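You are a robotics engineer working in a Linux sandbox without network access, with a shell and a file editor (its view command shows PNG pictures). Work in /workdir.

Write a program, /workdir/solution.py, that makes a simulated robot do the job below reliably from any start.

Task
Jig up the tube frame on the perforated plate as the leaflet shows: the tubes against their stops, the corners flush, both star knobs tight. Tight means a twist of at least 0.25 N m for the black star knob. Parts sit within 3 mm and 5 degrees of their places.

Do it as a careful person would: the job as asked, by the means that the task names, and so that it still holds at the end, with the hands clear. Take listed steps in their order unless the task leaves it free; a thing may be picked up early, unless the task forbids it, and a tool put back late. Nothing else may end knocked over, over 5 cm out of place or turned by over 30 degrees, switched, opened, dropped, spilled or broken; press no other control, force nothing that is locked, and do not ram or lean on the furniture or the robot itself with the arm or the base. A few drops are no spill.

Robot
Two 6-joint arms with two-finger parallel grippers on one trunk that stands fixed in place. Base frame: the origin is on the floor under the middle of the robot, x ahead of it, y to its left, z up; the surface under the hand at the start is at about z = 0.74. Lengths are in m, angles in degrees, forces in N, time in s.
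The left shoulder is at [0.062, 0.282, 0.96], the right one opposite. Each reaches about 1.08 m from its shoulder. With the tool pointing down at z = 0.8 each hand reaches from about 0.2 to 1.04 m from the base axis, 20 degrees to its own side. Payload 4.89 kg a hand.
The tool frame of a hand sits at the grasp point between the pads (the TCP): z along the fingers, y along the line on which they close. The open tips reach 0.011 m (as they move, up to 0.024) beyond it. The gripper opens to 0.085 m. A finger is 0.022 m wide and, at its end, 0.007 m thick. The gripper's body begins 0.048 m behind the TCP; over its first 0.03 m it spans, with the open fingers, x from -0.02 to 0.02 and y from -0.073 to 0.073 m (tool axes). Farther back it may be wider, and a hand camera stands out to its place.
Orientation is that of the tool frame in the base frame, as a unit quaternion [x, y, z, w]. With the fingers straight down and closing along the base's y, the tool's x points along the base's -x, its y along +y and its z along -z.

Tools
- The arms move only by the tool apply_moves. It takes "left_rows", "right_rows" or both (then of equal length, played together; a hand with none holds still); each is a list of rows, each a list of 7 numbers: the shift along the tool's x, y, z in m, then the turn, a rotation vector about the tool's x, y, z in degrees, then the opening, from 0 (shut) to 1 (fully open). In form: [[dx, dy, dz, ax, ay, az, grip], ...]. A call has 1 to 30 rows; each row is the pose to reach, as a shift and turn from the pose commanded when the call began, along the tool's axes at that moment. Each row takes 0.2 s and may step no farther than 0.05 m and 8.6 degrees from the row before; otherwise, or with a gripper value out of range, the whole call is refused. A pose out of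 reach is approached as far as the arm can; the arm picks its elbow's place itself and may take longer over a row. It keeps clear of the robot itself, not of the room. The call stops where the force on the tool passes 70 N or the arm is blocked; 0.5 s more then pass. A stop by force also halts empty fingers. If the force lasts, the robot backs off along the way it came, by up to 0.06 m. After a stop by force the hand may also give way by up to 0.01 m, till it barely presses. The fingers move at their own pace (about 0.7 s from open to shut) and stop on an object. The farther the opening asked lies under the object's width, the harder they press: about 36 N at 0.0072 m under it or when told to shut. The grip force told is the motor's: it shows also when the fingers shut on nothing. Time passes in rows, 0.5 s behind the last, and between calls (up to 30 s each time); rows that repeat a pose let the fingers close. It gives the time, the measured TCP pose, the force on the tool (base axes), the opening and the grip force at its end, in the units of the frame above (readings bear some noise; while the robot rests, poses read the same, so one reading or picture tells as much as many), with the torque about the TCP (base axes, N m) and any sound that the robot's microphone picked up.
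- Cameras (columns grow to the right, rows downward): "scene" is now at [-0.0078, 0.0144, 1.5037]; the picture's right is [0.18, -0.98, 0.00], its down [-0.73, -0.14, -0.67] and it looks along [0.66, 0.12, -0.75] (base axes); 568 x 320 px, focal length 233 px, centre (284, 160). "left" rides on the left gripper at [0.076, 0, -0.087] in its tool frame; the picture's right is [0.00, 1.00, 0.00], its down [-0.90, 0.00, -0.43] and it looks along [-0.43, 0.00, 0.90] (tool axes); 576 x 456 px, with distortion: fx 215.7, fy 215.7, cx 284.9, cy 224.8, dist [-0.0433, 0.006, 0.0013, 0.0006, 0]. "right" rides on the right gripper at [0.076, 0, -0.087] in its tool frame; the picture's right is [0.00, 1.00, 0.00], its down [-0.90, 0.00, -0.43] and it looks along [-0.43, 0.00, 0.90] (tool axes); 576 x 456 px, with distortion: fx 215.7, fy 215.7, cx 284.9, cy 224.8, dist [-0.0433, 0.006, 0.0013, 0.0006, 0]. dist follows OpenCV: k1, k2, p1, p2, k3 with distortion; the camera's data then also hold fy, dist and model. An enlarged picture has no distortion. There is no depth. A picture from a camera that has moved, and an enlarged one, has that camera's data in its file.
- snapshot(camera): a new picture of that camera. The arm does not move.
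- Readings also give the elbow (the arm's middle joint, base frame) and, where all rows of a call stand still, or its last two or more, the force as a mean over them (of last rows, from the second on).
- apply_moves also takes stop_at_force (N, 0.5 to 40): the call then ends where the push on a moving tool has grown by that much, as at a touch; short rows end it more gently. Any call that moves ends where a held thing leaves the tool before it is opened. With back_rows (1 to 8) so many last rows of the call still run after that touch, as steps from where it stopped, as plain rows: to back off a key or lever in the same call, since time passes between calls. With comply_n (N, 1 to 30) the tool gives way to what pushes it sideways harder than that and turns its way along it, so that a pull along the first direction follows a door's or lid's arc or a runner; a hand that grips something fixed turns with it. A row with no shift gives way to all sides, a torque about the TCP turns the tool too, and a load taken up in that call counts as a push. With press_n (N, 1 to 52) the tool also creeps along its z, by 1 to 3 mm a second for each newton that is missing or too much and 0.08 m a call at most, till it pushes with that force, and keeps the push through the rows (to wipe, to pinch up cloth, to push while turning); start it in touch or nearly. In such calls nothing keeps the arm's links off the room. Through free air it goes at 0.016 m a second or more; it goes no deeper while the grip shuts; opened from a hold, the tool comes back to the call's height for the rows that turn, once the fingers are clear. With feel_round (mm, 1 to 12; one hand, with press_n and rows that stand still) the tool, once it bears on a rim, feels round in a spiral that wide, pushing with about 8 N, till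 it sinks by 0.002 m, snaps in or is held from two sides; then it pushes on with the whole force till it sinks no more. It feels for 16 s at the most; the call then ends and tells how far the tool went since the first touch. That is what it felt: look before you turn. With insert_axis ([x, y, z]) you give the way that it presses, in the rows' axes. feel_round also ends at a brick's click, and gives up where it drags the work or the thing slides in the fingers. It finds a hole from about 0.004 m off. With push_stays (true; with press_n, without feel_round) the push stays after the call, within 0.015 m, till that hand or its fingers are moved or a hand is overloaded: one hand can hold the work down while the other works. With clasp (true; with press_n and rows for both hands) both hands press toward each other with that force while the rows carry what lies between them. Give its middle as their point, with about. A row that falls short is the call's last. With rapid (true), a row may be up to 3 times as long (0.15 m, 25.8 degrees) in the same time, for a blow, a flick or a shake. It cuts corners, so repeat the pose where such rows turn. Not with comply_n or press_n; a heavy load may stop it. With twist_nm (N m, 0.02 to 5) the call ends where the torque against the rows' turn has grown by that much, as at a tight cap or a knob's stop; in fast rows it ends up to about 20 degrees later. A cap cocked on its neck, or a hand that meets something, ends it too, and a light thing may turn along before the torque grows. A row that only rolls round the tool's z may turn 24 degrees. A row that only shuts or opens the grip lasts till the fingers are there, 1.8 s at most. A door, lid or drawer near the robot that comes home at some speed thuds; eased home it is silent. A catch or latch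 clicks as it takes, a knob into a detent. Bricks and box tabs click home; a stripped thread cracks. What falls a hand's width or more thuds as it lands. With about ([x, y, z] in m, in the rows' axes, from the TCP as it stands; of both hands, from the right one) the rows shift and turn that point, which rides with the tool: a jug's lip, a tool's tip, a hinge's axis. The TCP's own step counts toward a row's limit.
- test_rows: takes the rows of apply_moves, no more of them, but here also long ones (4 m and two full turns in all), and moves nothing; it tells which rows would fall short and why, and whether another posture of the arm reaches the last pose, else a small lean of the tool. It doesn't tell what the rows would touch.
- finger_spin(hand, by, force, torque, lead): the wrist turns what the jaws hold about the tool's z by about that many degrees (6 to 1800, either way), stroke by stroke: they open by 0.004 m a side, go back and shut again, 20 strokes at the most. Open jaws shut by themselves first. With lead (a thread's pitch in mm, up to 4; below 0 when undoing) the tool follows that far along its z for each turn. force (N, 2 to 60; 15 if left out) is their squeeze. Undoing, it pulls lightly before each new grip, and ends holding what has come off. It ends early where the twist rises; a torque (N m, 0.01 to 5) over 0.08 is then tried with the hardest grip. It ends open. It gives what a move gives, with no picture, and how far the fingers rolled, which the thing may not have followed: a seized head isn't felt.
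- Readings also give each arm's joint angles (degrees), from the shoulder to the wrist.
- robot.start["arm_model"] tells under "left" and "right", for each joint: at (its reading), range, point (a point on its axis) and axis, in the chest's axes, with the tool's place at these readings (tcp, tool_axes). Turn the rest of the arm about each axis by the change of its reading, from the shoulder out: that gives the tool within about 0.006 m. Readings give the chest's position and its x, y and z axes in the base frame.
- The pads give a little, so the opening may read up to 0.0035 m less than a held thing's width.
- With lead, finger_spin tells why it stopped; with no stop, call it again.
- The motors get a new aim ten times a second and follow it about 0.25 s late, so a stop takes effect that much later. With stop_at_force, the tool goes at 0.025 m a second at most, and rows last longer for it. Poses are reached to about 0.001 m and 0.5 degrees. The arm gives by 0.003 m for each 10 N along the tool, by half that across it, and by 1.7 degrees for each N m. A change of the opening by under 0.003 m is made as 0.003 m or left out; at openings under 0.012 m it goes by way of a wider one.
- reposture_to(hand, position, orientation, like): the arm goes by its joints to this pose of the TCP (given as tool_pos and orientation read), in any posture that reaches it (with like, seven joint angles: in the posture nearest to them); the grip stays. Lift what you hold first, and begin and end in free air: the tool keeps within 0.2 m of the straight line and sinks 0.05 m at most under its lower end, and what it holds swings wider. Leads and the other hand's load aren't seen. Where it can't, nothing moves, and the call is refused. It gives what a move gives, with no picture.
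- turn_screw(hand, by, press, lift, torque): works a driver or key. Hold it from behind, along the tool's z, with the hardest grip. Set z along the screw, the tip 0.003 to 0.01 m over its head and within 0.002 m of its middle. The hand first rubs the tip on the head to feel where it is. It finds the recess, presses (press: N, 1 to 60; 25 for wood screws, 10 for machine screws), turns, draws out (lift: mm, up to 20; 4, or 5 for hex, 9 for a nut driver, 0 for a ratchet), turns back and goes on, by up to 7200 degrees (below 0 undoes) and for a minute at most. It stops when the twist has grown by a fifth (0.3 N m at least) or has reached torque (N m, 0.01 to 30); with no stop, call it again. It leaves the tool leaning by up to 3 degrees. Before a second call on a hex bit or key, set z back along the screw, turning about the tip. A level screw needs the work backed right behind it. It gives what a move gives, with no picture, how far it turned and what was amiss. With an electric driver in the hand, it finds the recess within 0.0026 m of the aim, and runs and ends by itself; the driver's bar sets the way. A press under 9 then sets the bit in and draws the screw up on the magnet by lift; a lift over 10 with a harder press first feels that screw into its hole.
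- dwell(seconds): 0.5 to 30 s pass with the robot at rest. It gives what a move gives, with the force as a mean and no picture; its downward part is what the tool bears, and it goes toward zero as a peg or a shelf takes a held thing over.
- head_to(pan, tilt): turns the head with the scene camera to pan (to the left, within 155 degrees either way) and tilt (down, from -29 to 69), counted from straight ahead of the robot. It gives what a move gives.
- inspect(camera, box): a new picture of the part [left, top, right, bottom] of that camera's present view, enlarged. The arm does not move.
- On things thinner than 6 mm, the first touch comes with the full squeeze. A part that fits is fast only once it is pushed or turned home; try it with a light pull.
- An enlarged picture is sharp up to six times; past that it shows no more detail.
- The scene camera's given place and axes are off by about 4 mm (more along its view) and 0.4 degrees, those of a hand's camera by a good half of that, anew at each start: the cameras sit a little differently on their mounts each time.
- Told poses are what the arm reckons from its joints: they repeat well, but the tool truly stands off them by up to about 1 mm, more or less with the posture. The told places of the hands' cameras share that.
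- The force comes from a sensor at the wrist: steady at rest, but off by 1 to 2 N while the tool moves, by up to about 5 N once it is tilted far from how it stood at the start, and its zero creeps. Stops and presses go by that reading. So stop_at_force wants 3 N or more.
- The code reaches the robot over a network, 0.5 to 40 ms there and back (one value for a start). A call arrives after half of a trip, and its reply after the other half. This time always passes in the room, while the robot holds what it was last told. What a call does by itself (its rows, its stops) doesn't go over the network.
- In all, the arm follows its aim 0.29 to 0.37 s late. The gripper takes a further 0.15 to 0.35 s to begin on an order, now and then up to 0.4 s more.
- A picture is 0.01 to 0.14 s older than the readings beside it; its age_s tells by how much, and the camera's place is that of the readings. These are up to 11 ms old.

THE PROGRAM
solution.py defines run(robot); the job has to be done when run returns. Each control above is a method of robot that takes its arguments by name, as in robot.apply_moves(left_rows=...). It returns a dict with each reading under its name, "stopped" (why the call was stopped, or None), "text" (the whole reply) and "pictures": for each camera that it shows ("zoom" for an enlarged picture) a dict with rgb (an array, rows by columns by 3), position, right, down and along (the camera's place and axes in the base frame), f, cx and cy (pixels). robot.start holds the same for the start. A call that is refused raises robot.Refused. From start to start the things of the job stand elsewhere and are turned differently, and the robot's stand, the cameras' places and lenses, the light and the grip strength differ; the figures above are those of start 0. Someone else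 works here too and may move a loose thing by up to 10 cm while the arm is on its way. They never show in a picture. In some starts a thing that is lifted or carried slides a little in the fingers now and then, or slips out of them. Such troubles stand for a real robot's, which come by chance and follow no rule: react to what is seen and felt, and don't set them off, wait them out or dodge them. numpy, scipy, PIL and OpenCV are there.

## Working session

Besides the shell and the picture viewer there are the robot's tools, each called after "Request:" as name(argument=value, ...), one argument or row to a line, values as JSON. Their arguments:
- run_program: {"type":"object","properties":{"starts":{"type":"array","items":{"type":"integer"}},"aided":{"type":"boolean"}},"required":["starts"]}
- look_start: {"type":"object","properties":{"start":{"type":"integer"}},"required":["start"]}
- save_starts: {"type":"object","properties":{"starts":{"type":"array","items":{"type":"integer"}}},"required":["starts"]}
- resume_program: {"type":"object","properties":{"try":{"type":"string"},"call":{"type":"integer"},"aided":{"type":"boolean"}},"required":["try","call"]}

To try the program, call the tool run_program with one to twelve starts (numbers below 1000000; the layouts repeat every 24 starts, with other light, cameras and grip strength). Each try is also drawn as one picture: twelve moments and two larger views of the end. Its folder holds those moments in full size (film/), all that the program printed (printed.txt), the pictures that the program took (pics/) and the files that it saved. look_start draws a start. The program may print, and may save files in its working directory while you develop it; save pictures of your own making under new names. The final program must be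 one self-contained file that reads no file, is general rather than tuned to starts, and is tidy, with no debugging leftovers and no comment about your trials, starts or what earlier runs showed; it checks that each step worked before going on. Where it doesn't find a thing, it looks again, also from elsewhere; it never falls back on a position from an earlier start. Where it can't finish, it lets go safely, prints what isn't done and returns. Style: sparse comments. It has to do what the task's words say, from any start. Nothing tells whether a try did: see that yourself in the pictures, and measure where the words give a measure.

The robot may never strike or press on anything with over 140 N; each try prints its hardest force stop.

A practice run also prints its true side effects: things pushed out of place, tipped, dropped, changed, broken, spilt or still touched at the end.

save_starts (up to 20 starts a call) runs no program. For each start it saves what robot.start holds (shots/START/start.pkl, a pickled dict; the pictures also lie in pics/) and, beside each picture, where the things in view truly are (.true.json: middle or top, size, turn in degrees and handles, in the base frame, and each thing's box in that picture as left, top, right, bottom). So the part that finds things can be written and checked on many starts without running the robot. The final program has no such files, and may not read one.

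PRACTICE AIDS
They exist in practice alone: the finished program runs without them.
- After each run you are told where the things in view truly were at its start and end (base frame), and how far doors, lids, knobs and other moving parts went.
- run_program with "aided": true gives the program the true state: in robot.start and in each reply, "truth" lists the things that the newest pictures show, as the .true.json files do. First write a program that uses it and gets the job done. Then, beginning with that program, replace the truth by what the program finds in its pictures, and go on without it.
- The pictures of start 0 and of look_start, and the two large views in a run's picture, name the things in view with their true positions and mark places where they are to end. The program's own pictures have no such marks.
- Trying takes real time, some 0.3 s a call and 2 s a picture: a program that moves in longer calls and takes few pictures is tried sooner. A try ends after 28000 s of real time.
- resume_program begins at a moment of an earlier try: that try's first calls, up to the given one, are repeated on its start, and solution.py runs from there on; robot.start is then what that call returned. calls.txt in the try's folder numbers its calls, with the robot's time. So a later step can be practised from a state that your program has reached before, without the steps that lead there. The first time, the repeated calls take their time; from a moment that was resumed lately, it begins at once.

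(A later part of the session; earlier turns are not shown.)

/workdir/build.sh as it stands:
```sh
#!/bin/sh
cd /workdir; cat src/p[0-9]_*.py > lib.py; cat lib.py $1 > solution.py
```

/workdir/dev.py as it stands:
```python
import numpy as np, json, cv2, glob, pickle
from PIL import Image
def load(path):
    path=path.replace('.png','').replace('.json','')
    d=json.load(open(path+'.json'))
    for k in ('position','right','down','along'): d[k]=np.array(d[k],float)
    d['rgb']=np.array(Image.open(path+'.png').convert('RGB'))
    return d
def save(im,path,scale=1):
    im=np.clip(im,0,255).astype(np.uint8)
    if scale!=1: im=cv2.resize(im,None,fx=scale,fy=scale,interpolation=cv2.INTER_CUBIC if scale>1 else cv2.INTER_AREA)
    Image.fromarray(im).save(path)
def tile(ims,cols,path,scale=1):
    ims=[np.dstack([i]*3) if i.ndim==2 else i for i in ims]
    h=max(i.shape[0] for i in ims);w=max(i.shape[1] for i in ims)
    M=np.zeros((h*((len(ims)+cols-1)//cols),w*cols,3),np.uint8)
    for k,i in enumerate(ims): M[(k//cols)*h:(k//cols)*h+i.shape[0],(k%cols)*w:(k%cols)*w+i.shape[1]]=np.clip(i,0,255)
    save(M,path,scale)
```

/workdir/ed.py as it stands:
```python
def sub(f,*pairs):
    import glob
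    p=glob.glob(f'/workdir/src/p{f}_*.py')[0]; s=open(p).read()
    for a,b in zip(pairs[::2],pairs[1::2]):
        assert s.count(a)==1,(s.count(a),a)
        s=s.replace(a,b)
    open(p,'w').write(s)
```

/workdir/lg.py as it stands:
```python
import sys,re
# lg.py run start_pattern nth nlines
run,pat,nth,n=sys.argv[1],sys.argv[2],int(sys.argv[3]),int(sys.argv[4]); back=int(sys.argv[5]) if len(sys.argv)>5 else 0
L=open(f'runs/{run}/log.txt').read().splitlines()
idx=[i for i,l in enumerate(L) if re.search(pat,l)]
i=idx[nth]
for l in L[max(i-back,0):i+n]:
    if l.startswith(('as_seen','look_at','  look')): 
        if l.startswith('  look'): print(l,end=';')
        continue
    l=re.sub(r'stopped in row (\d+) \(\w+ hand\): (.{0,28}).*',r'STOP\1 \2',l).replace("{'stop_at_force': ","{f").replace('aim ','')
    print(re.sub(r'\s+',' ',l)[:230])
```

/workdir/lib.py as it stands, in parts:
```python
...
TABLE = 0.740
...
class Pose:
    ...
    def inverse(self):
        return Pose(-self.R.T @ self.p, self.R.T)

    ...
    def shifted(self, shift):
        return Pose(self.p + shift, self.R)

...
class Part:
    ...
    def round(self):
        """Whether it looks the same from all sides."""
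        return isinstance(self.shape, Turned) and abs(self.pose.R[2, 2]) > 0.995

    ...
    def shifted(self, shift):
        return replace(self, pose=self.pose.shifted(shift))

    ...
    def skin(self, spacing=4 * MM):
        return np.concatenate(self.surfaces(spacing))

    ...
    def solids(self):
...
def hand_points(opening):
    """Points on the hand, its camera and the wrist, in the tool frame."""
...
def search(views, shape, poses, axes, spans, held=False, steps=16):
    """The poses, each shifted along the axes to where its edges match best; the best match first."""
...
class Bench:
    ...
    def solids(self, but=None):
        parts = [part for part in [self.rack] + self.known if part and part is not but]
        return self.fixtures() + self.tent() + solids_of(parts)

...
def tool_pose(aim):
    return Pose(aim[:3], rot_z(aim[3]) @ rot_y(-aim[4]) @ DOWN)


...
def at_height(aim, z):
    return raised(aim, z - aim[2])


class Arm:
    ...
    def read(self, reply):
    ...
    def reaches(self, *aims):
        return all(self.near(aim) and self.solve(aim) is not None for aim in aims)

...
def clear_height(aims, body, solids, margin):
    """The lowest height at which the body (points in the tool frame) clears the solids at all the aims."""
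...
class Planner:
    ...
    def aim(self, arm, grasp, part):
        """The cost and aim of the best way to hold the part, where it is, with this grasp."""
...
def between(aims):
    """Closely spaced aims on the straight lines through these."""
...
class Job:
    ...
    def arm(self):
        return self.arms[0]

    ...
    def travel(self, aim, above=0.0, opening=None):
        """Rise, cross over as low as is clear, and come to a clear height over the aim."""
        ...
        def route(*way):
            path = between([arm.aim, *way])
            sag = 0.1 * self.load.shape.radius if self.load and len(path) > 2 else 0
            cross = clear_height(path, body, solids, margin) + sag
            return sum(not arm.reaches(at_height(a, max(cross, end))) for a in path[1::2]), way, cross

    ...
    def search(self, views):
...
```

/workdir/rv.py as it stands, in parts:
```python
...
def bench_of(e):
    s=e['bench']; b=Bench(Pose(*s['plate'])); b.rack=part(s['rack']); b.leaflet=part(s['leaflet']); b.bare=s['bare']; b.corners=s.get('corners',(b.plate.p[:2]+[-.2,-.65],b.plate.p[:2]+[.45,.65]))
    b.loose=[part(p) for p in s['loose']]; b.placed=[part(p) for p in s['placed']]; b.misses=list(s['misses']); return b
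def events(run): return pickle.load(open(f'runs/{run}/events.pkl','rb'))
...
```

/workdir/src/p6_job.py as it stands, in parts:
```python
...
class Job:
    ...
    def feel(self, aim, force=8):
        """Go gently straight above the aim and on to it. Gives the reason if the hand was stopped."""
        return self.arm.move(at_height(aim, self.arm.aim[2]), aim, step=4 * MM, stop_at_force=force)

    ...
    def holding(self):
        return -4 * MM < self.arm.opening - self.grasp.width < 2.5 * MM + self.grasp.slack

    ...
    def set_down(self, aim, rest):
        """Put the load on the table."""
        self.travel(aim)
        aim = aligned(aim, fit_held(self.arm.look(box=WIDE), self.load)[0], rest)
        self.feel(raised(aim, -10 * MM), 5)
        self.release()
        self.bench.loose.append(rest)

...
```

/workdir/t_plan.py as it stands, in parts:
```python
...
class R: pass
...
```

View /workdir/v/ends.png

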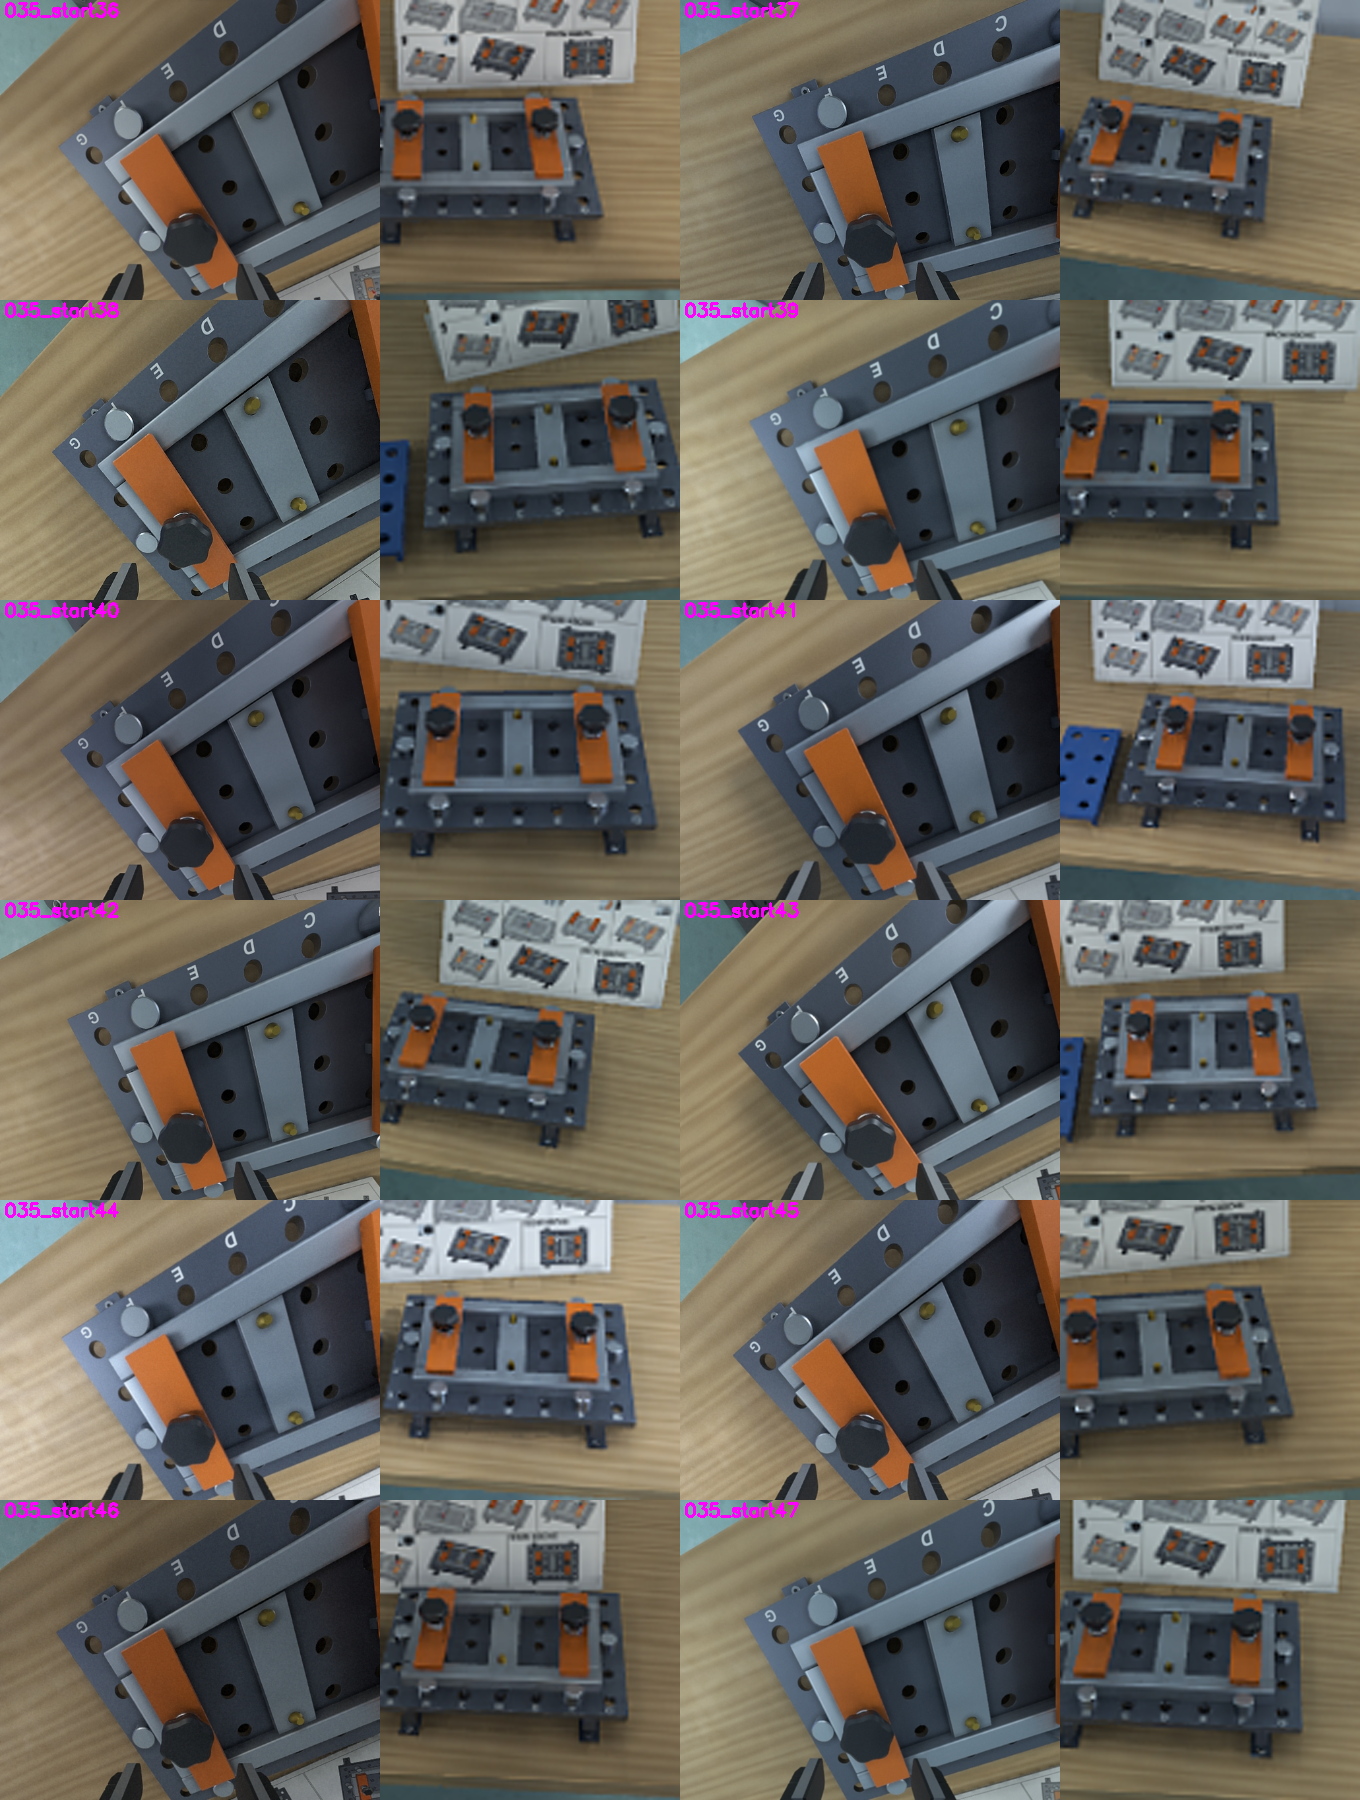

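```bash
cd /workdir && cat > t_carry.py <<'E'
import re,glob,sys,numpy as np
from collections import defaultdict
D=defaultdict(list)
for f in sorted(sum((glob.glob(f'runs/{r}_*/log.txt') for r in sys.argv[1:]),[])):
    L=open(f).read().splitlines()
    for i,l in enumerate(L):
        if l.startswith(('fit_in','set_down')):
            k=re.search(r'<([a-z ]+) \[',l).group(1); z=[]
            for m in L[i+1:i+8]:
                g=re.search(r'aim \[([^\]]*)\]',m)
                if not g: break
                z.append(np.array(g.group(1).split(),float))
            if z: D[k].append((max(p[2] for p in z),f.split('/')[1][4:],z[0][:2].round(2).tolist()))
for k,v in D.items():
    z=np.array([x[0] for x in v]); print(k,len(v),'pct',np.percentile(z,[10,50,75,90,100]).round(3),[(round(a,2),b,c) for a,b,c in sorted(v)[::-1][:5]])
E
python t_carry.py 033 035 | sed 's/np.float64//g'; cat kn.py | head -20; python kn.py 035_start3* | cut -c1-250 | head -30
```

```text
stop 125 pct [0.841 0.842 0.866 0.904 0.907] [((0.91), 'start41', [0.67, 0.33]), ((0.91), 'start2', [0.67, 0.28]), ((0.91), 'start42', [0.67, 0.43]), ((0.91), 'start8', [0.72, 0.28]), ((0.91), 'start47', [0.62, 0.38])]
pin 40 pct [0.846 0.869 0.908 0.909 0.972] [((0.97), 'start41', [0.94, 0.47]), ((0.91), 'start37', [0.62, 0.56]), ((0.91), 'start44', [0.98, 0.36]), ((0.91), 'start3', [0.69, -0.31]), ((0.91), 'start43', [0.76, 0.39])]
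long tube 42 pct [0.869 0.9   0.901 0.927 1.082] [((1.08), 'start3', [0.82, -0.08]), ((0.97), 'start8', [0.84, -0.3]), ((0.97), 'start46', [0.75, -0.22]), ((0.97), 'start3', [0.88, -0.63]), ((0.93), 'start40', [0.67, -0.28])]
short tube 40 pct [0.893 0.893 0.894 0.895 0.94 ] [((0.94), 'start4', [0.87, -0.37]), ((0.9), 'start46', [0.55, -0.29]), ((0.9), 'start38', [0.73, -0.42]), ((0.9), 'start11', [0.56, -0.36]), ((0.9), 'start37', [0.95, -0.16])]
cross plate 19 pct [0.886 0.886 0.887 0.888 0.889] [((0.89), 'start36', [0.74, -0.51]), ((0.89), 'start3', [0.69, -0.56]), ((0.89), 'start44', [0.83, -0.45]), ((0.89), 'start41', [0.76, -0.46]), ((0.89), 'start39', [0.72, -0.28])]
bar 37 pct [0.889 0.889 0.89  0.891 0.892] [((0.89), 'start38', [0.8, 0.49]), ((0.89), 'start8', [0.72, 0.43]), ((0.89), 'start44', [0.89, 0.56]), ((0.89), 'start36', [0.71, 0.45]), ((0.89), 'start2', [0.62, 0.41])]
ring 39 pct [0.882 0.883 0.883 0.885 0.956] [((0.96), 'start42', [1.0, 0.36]), ((0.95), 'start42', [0.73, 0.55]), ((0.93), 'start11', [0.99, 0.24]), ((0.89), 'start3', [0.63, 0.3]), ((0.88), 'start37', [0.95, 0.6])]
knob 40 pct [0.893 0.894 0.9   0.912 0.915] [((0.91), 'start44', [0.84, 0.36]), ((0.91), 'start11', [0.79, 0.37]), ((0.91), 'start4', [0.69, 0.33]), ((0.91), 'start41', [0.78, 0.42]), ((0.91), 'start36', [0.94, 0.15])]
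import sys,re
for run in sys.argv[1:]:
    L=open(f'runs/{run}/log.txt').read().splitlines(); prev=None; out=None
    for l in L:
        if l.startswith('tighten'):
            if out: print(out)
            out=run[4:]+': '; total=0
        m=re.search(r"aim \[.*?\] \[ *(\S+) +\S+ *\] w(\S+) F\[(.*?)\] T\[(.*?)\]",l)
        if m:
            yaw=float(m[1]); T=float(m[4].split()[2])
            if 'twist_nm' in l and out:
                total+=prev[0]-yaw
                if 'stopped' in l or '0.15' not in l.split('aim')[0]: out+=f"[{total:.0f} +{prev[0]-yaw:.1f} T{prev[1]:+.2f}>{T:+.2f} w{m[2]}{'' if 'stopped' in l else ' NOSTOP'}] "
            prev=(yaw,T)
    if out: print(out)Traceback (most recent call last):
  File "/workdir/kn.py", line 3, in <module>
    L=open(f'runs/{run}/log.txt').read().splitlines(); prev=None; out=None
      ~~~~^^^^^^^^^^^^^^^^^^^^^^^
FileNotFoundError: [Errno 2] No such file or directory: 'runs/035_start3*/log.txt'
```

```bash
cd /workdir && python kn.py $(cd runs; ls -d 035_*) | cut -c1-250; python lg.py 035_start42 "fell short" 0 1 22 | head -14 | cut -c1-200; python lg.py 035_start42 "fit_in.*ring" 2 6 8 | cut -c1-200; grep -n "leaflet" runs/035_start42/log.txt | head -3; python - <<'E'
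from rv import *
e=events('035_start42')[-1]; b=bench_of(e); print(b.leaflet.pose.p,b.leaflet.pose.yaw,b.plate.p)
E
```

```text
start36: [2171 +71.7 T+0.01>-0.16 w43.7] [2187 +15.7 T-0.01>-0.28 w43.3] [2188 +1.7 T+0.07>-0.28 w43.7] 
start36: [2171 +71.5 T+0.01>-0.17 w44.1] [2184 +13.3 T-0.01>-0.28 w44.1] [2186 +1.9 T+0.06>-0.37 w44.1] 
start37: [2170 +69.3 T+0.00>-0.16 w44.0] [2184 +14.1 T+0.04>-0.19 w44.0] [2187 +3.2 T-0.20>-0.36 w43.2] 
start37: [2170 +69.5 T+0.01>-0.17 w43.5] [2183 +13.3 T+0.00>-0.17 w43.5] [2186 +3.0 T+0.08>-0.31 w43.5] 
start38: [2171 +72.7 T+0.02>-0.14 w43.7] [2184 +13.1 T+0.03>-0.29 w43.3] [2188 +3.3 T+0.07>-0.35 w43.7] 
start38: [2168 +70.1 T+0.03>-0.11 w44.1] [2183 +14.3 T+0.01>-0.25 w44.1] [2192 +9.5 T+0.17>+0.00 w43.7] 
start39: [2169 +70.1 T-0.01>-0.17 w43.2] [2183 +13.6 T+0.00>-0.35 w43.6] [2185 +2.2 T+0.12>-0.36 w44.0] 
start39: [2174 +74.7 T+0.00>-0.14 w43.6] [2185 +11.3 T-0.01>-0.31 w43.6] [2193 +8.3 T-0.07>-0.15 w43.6] 
start40: [2172 +71.0 T+0.01>-0.30 w43.2] [2176 +4.6 T+0.08>-0.34 w44.1] [2188 +11.5 T+0.08>-0.35 w43.2] 
start40: [2171 +70.1 T-0.02>-0.17 w44.1] [2186 +14.5 T-0.01>-0.35 w43.5] [2209 +22.9 T-0.03>-0.17 w44.1] 
start41: [2169 +68.4 T-0.07>-0.18 w44.2] [2188 +19.7 T-0.06>-0.38 w43.2] [2191 +2.2 T-0.12>-0.35 w43.5] 
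start41: [2164 +64.0 T-0.06>-0.17 w43.5] [2184 +20.2 T-0.06>-0.37 w43.5] [2186 +2.3 T-0.02>-0.33 w43.5] 
start42: [2172 +71.8 T-0.01>-0.19 w43.6] [2185 +12.7 T-0.03>-0.28 w44.0] [2199 +14.0 T+0.22>-0.35 w44.0] 
start42: [2171 +71.1 T-0.06>-0.20 w43.6] [2188 +17.4 T-0.02>-0.37 w43.6] [2198 +10.2 T-0.09>-0.25 w44.0] 
start43: [2171 +71.4 T+0.01>-0.18 w44.0] [2183 +12.2 T-0.02>-0.34 w44.0] [2189 +5.6 T-0.14>-0.36 w43.2] 
start43: [2173 +72.8 T-0.03>-0.17 w43.5] [2186 +13.5 T-0.01>-0.34 w43.2] [2189 +2.6 T-0.04>-0.37 w43.5] 
start44: [2169 +69.8 T-0.01>-0.18 w43.2] [2181 +11.6 T-0.02>-0.33 w44.0] [2183 +2.0 T-0.04>-0.35 w44.0] 
start44: [2170 +69.9 T-0.05>-0.18 w44.0] [2182 +11.9 T-0.01>-0.29 w43.5] [2185 +3.1 T-0.09>-0.34 w43.2] 
start45: [2169 +68.7 T+0.03>-0.15 w43.9] [2180 +11.7 T+0.02>-0.29 w43.9] [2183 +2.8 T+0.10>-0.30 w43.5] 
start45: [2172 +72.1 T+0.01>-0.18 w43.9] [2186 +14.4 T+0.01>-0.25 w43.9] [2195 +8.7 T-0.10>-0.38 w43.5] 
start46: [2170 +69.6 T-0.01>-0.21 w44.0] [2184 +13.8 T+0.01>-0.36 w43.6] [2194 +10.0 T-0.16>-0.28 w43.6] 
start46: [2168 +68.1 T-0.02>-0.19 w43.6] [2183 +14.9 T-0.03>-0.29 w44.0] [2188 +4.1 T+0.21>-0.42 w43.6] 
start47: [2176 +76.0 T+0.01>-0.23 w44.1] [2183 +6.9 T+0.06>-0.16 w44.1] [2193 +9.9 T-0.17>-0.25 w43.5] 
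start47: [2164 +63.6 T-0.02>-0.14 w44.1] [2184 +20.3 T-0.03>-0.30 w44.1] [2191 +6.7 T+0.01>-0.19 w43.1] 
 t571.2 l n1 [0.6949 0.2489 0.8617] [-7.2 0.3] w38.0 F[0.2 0.1 0.2] T[-0.01 0.03 -0.03] 
 t572.6 l n4 [0.6958 0.2487 0.9047] [-7.2 0.3] w38.0 F[0.2 0.3 0.2] T[-0.02 0.03 -0.03] 
  look #71; -> as_seen <ring [0.6952 0.2483 0.8235] b0.0 t0 m0.00>
 confirmed <ring [0.6958 0.2484 0.8235] b0.0 t0 m0.71> d [0.61 0.13 0. ]
step_toward <ring [0.6962 0.0506 0.8235] b0.0 t0 m0.00>
take [left <ring [1.0009 0.3548 0.7445] b0.0 t0 m0.47> pick[ 1.0014 0.3545 0.7667 -29.4512 12. ] place[ 0.6967 0.0503 0.8457 -21.9512 12. ] open0.038 c3.2]
 t575.2 l n3 [0.6948 0.2488 0.9677] [-7.2 0.5] w38.0 F[ 0.5 -0.1 0.2] T[ 0.05 0.08 -0.03] 
 t577.5 l n10 [0.9954 0.3534 0.9668] [-29.1 12. ] w38.0 F[-0.5 -0.8 0.4] T[ 0.11 -0.07 0.02] 
 t578.3 l n2 [0.9966 0.3536 0.9662] [-29. 12.1] w38.0 F[-0.1 -1.1 0.6] T[ 0.16 -0.03 0.02] 
  look #72; confirmed <ring [0.9992 0.355 0.7445] b0.0 t0 m0.63> d [-1.69 0.19 0. ]
 -> look_at [0. 0. 0.]
 t580.6 l n3 [0.9997 0.3548 0.9488] [-29.5 12.1] w38.0 F[-0.9 -0.5 0.6] T[ 0.08 -0.14 0.02] 
 t587.3 l n30 {f6} [0.9996 0.355 0.8346] [-29.5 12.1] w38.0 F[-0.9 -0.6 0.7] T[ 0.11 -0.12 0.02] 
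 t591.6 l n18 {f6} [1.0002 0.3545 0.7665] [-29.5 12.1] w38.0 F[ 0.1 -0.9 0.2] T[0.14 0. 0.02] 
  look #86; confirmed <ring [0.7255 0.5501 0.7445] b0.0 t0 m0.67> d [ 0.33 -0.45 0. ]
 -> look_at [0. 0. 0.]
 t653.1 l n4 [0.7257 0.5503 0.7832] [23.2 0.1] w37.6 F[0.5 0.6 0.1] T[-0.06 0.11 -0.02] 
 t655.2 l n7 {f6} [0.7252 0.5502 0.7649] [23.2 0.1] w37.6 F[ 0.5 -0.2 0.8] T[ 0.06 0.07 -0.01] 
 t656.5 l n1 [0.7252 0.5502 0.7649] [23.2 -0.4] w28.1 F[0.2 0.2 1.3] T[ 0. 0.07 -0.01] 
 -> take [left <ring [0.7255 0.5501 0.7445] b0.0 t0 m0.00> pick[ 0.7255 0.5501 0.7649 23.0488 0. ] place[ 0.6962 0.0506 0.8439 -21.9512 0. ] open0.038 c0.1]
fit_in [ 0.6962 0.0506 0.8439 -21.9512 0. ] <ring [0.6962 0.0506 0.8235] b0.0 t0 m0.00>
 t658.2 l n5 [0.7249 0.5502 0.8827] [23.2 -0.2] w28.1 F[ 0.4 -0.1 -0.4] T[ 0.04 0.06 -0.03] 
 t662.5 l n18 [0.6947 0.0508 0.8803] [-22.3 0. ] w28.1 F[-0.2 0.5 0.1] T[-0.05 -0.02 -0.01] 
  look #87; held ring d [0.36 0.32 0. ] turn [-0. 0. -0.] alt [ 2.1 0.4 -3.1]
[0.91521662 0.06454747 0.74      ] 0.0 [0.69521662 0.15054747 0.782     ]
```

```bash
cd /workdir && python - <<'E'
from ed import sub
sub(6,'''        beyond, way, cross = route(aim)
        # A leaning hand that swings round far out may leave the arm's reach, so it can go by way of no lean.
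        if beyond and (upright := route(np.r_[arm.aim[:4], 0], np.r_[aim[:4], 0], aim))[0] < beyond:
            _, way, cross = upright
''','''        beyond, way, cross = direct = route(aim)
        # Far out, the straight way may leave the arm's reach; the hand can then go with no lean or nearer in.
        if beyond:
            upright = route(np.r_[arm.aim[:4], 0], np.r_[aim[:4], 0], aim)
            nearer = route(*(shifted(a, [-0.08, 0, 0]) for a in (arm.aim, aim)), aim)
            _, way, cross = min(direct, upright, nearer, key=lambda option: option[0])
''')
E
sh build.sh; cat > t_tr.py <<'E'
from rv import *
from t_plan import arms_of,R
r=R(); r.start=pickle.load(open('shots/14/start.pkl','rb'))
E_=events('035_start42'); e=[e for e in E_ if e['what']=='step_toward' and e['args'][0]=='ring'][1]
J=Job(r); J.arms.reverse(); J.bench=bench_of(e); a=J.arm
ring=[p for p in J.bench.loose if p.kind=='ring'][0]; J.bench.loose.remove(ring)
a.aim=np.array([1.0002,0.3545,0.7667,-29.5,12.1]); a.opening=.028
J.load=Part('ring',tool_pose(a.aim).inverse()@ring.pose)
def go(*aims,**k): print([x.round(3).tolist() for x in aims],[a.reaches(x) for x in aims]); a.aim=aims[-1]
J.go=go
J.travel(np.array([0.6967,0.0503,0.8457,-21.9512,12.]))
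E
python t_tr.py
```

```text
[[1.0, 0.354, 1.002, -29.5, 12.1]] [False]
[[0.697, 0.05, 1.002, -21.951, 12.0]] [True]
[[0.697, 0.05, 0.883, -21.951, 12.0]] [True]
```

```bash
cd /workdir && cat >> t_tr.py <<'E'
a.aim=A=np.array([1.0002,0.3545,0.7667,-29.5,12.1]); Z=np.array([0.6967,0.0503,0.8457,-21.9512,12.])
body=np.concatenate([hand_points(.028),J.load.skin()]); S=J.bench.solids()
for way in ([Z],[shifted(A,[-.08,0,0]),Z],[shifted(A,[-.12,0,0]),Z],[shifted(A,[-.12,.03,0]),Z]):
    P=between([A,*way]); h=[clear_height([p],body,S,.012) for p in P]
    print(np.round(h,3)); print([int(a.reaches(at_height(p,max(h)))) for p in P])
E
python t_tr.py
```

```text
[[1.0, 0.354, 1.002, -29.5, 12.1]] [False]
[[0.697, 0.05, 1.002, -21.951, 12.0]] [True]
[[0.697, 0.05, 0.883, -21.951, 12.0]] [True]
[0.968 0.949 0.974 0.955 1.001 0.982 0.969 0.95  0.944 0.906 0.868 0.849
 0.811 0.779 0.782 0.821 0.821 0.821 0.829 0.846 0.846 0.846 0.846 0.846
 0.855 0.858 0.86  0.883 0.883 0.883]
[0, 0, 0, 1, 1, 1, 1, 1, 1, 1, 1, 1, 1, 1, 1, 1, 1, 1, 1, 1, 1, 1, 1, 1, 1, 1, 1, 1, 1, 1]
[0.968 0.911 0.873 0.835 0.797 0.781 0.805 0.805 0.805 0.805 0.805 0.805
 0.803 0.789 0.789 0.799 0.821 0.821 0.821 0.821 0.844 0.846 0.846 0.846
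 0.851 0.851 0.851 0.851 0.852 0.856 0.875 0.883 0.883 0.883]
[0, 0, 1, 1, 1, 1, 1, 1, 1, 1, 1, 1, 1, 1, 1, 1, 1, 1, 1, 1, 1, 1, 1, 1, 1, 1, 1, 1, 1, 1, 1, 1, 1, 1]
[0.968 0.911 0.873 0.835 0.797 0.781 0.805 0.805 0.805 0.805 0.805 0.805
 0.805 0.805 0.803 0.821 0.835 0.843 0.843 0.843 0.846 0.846 0.846 0.846
 0.849 0.851 0.851 0.851 0.851 0.849 0.855 0.875 0.883 0.883 0.883]
[0, 0, 1, 1, 1, 1, 1, 1, 1, 1, 1, 1, 1, 1, 1, 1, 1, 1, 1, 1, 1, 1, 1, 1, 1, 1, 1, 1, 1, 1, 1, 1, 1, 1, 1]
[0.968 0.911 0.779 0.779 0.779 0.782 0.803 0.805 0.805 0.805 0.805 0.805
 0.805 0.805 0.805 0.819 0.821 0.821 0.841 0.843 0.843 0.846 0.858 0.858
 0.856 0.846 0.849 0.851 0.851 0.851 0.851 0.849 0.855 0.875 0.883 0.883
 0.883]
[0, 0, 1, 1, 1, 1, 1, 1, 1, 1, 1, 1, 1, 1, 1, 1, 1, 1, 1, 1, 1, 1, 1, 1, 1, 1, 1, 1, 1, 1, 1, 1, 1, 1, 1, 1, 1]
```

```bash
cd /workdir && cp src_034/p6_job.py src/p6_job.py && python - <<'E'
from ed import sub
sub(6,'''        """Put down whatever the hand still holds."""
''','''        """Put down whatever the hand still holds, on a roomy spot or else right below."""
''','''                if aim is not None:
                    return self.set_down(aim, rest)
            self.feel(at_height(arm.aim, TABLE), 5)
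''','''                if aim is not None:
                    with suppress(Surprise):
                        return self.set_down(aim, rest)
                    break
        if self.holding():
            self.feel(at_height(arm.aim, TABLE), 5)
''')
sub(1,'''from dataclasses import''','''from contextlib import suppress
from dataclasses import''')
E
cat slips.py | head -30; python slips.py $(cd runs; ls -d 033_* 035_*) 2>&1 | cut -c1-200 | head -50
```

```text
import sys,re,glob
import numpy as np
for f in sorted(sum((glob.glob(f'runs/{r}_start*/log.txt') for r in sys.argv[1:]),[])):
    L=open(f).read().splitlines(); n=0
    for i,l in enumerate(L):
        if l.startswith(' -> take ['): n+=1; kind=re.search(r'<([a-z ]+) \[',l)[1]; t0,p0=last
        m=re.match(r"  t(\S+) \w n(\d+).* aim \[(.*?)\]",l)
        if m:
            last=(float(m[1]),np.array(m[3].split(),float))
            if 'held thing left' in l: print(f[5:-8],'carry',n,kind,'dt',round(last[0]-t0,1),'from',p0,'d',((last[1]-p0)*1e3).round(),re.search(r'row \d+',l)[0],'of',m[2])
        if l.startswith('   held'):
            v=np.array(re.findall(r'-?\d+\.\d*',l),float)
            if abs(v[:3]).max()>2 or abs(v[3:]).max()>3: print('     slide?',f[5:-8],'carry',n,l.strip())
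    print(f[5:-8],'carries',n)
```

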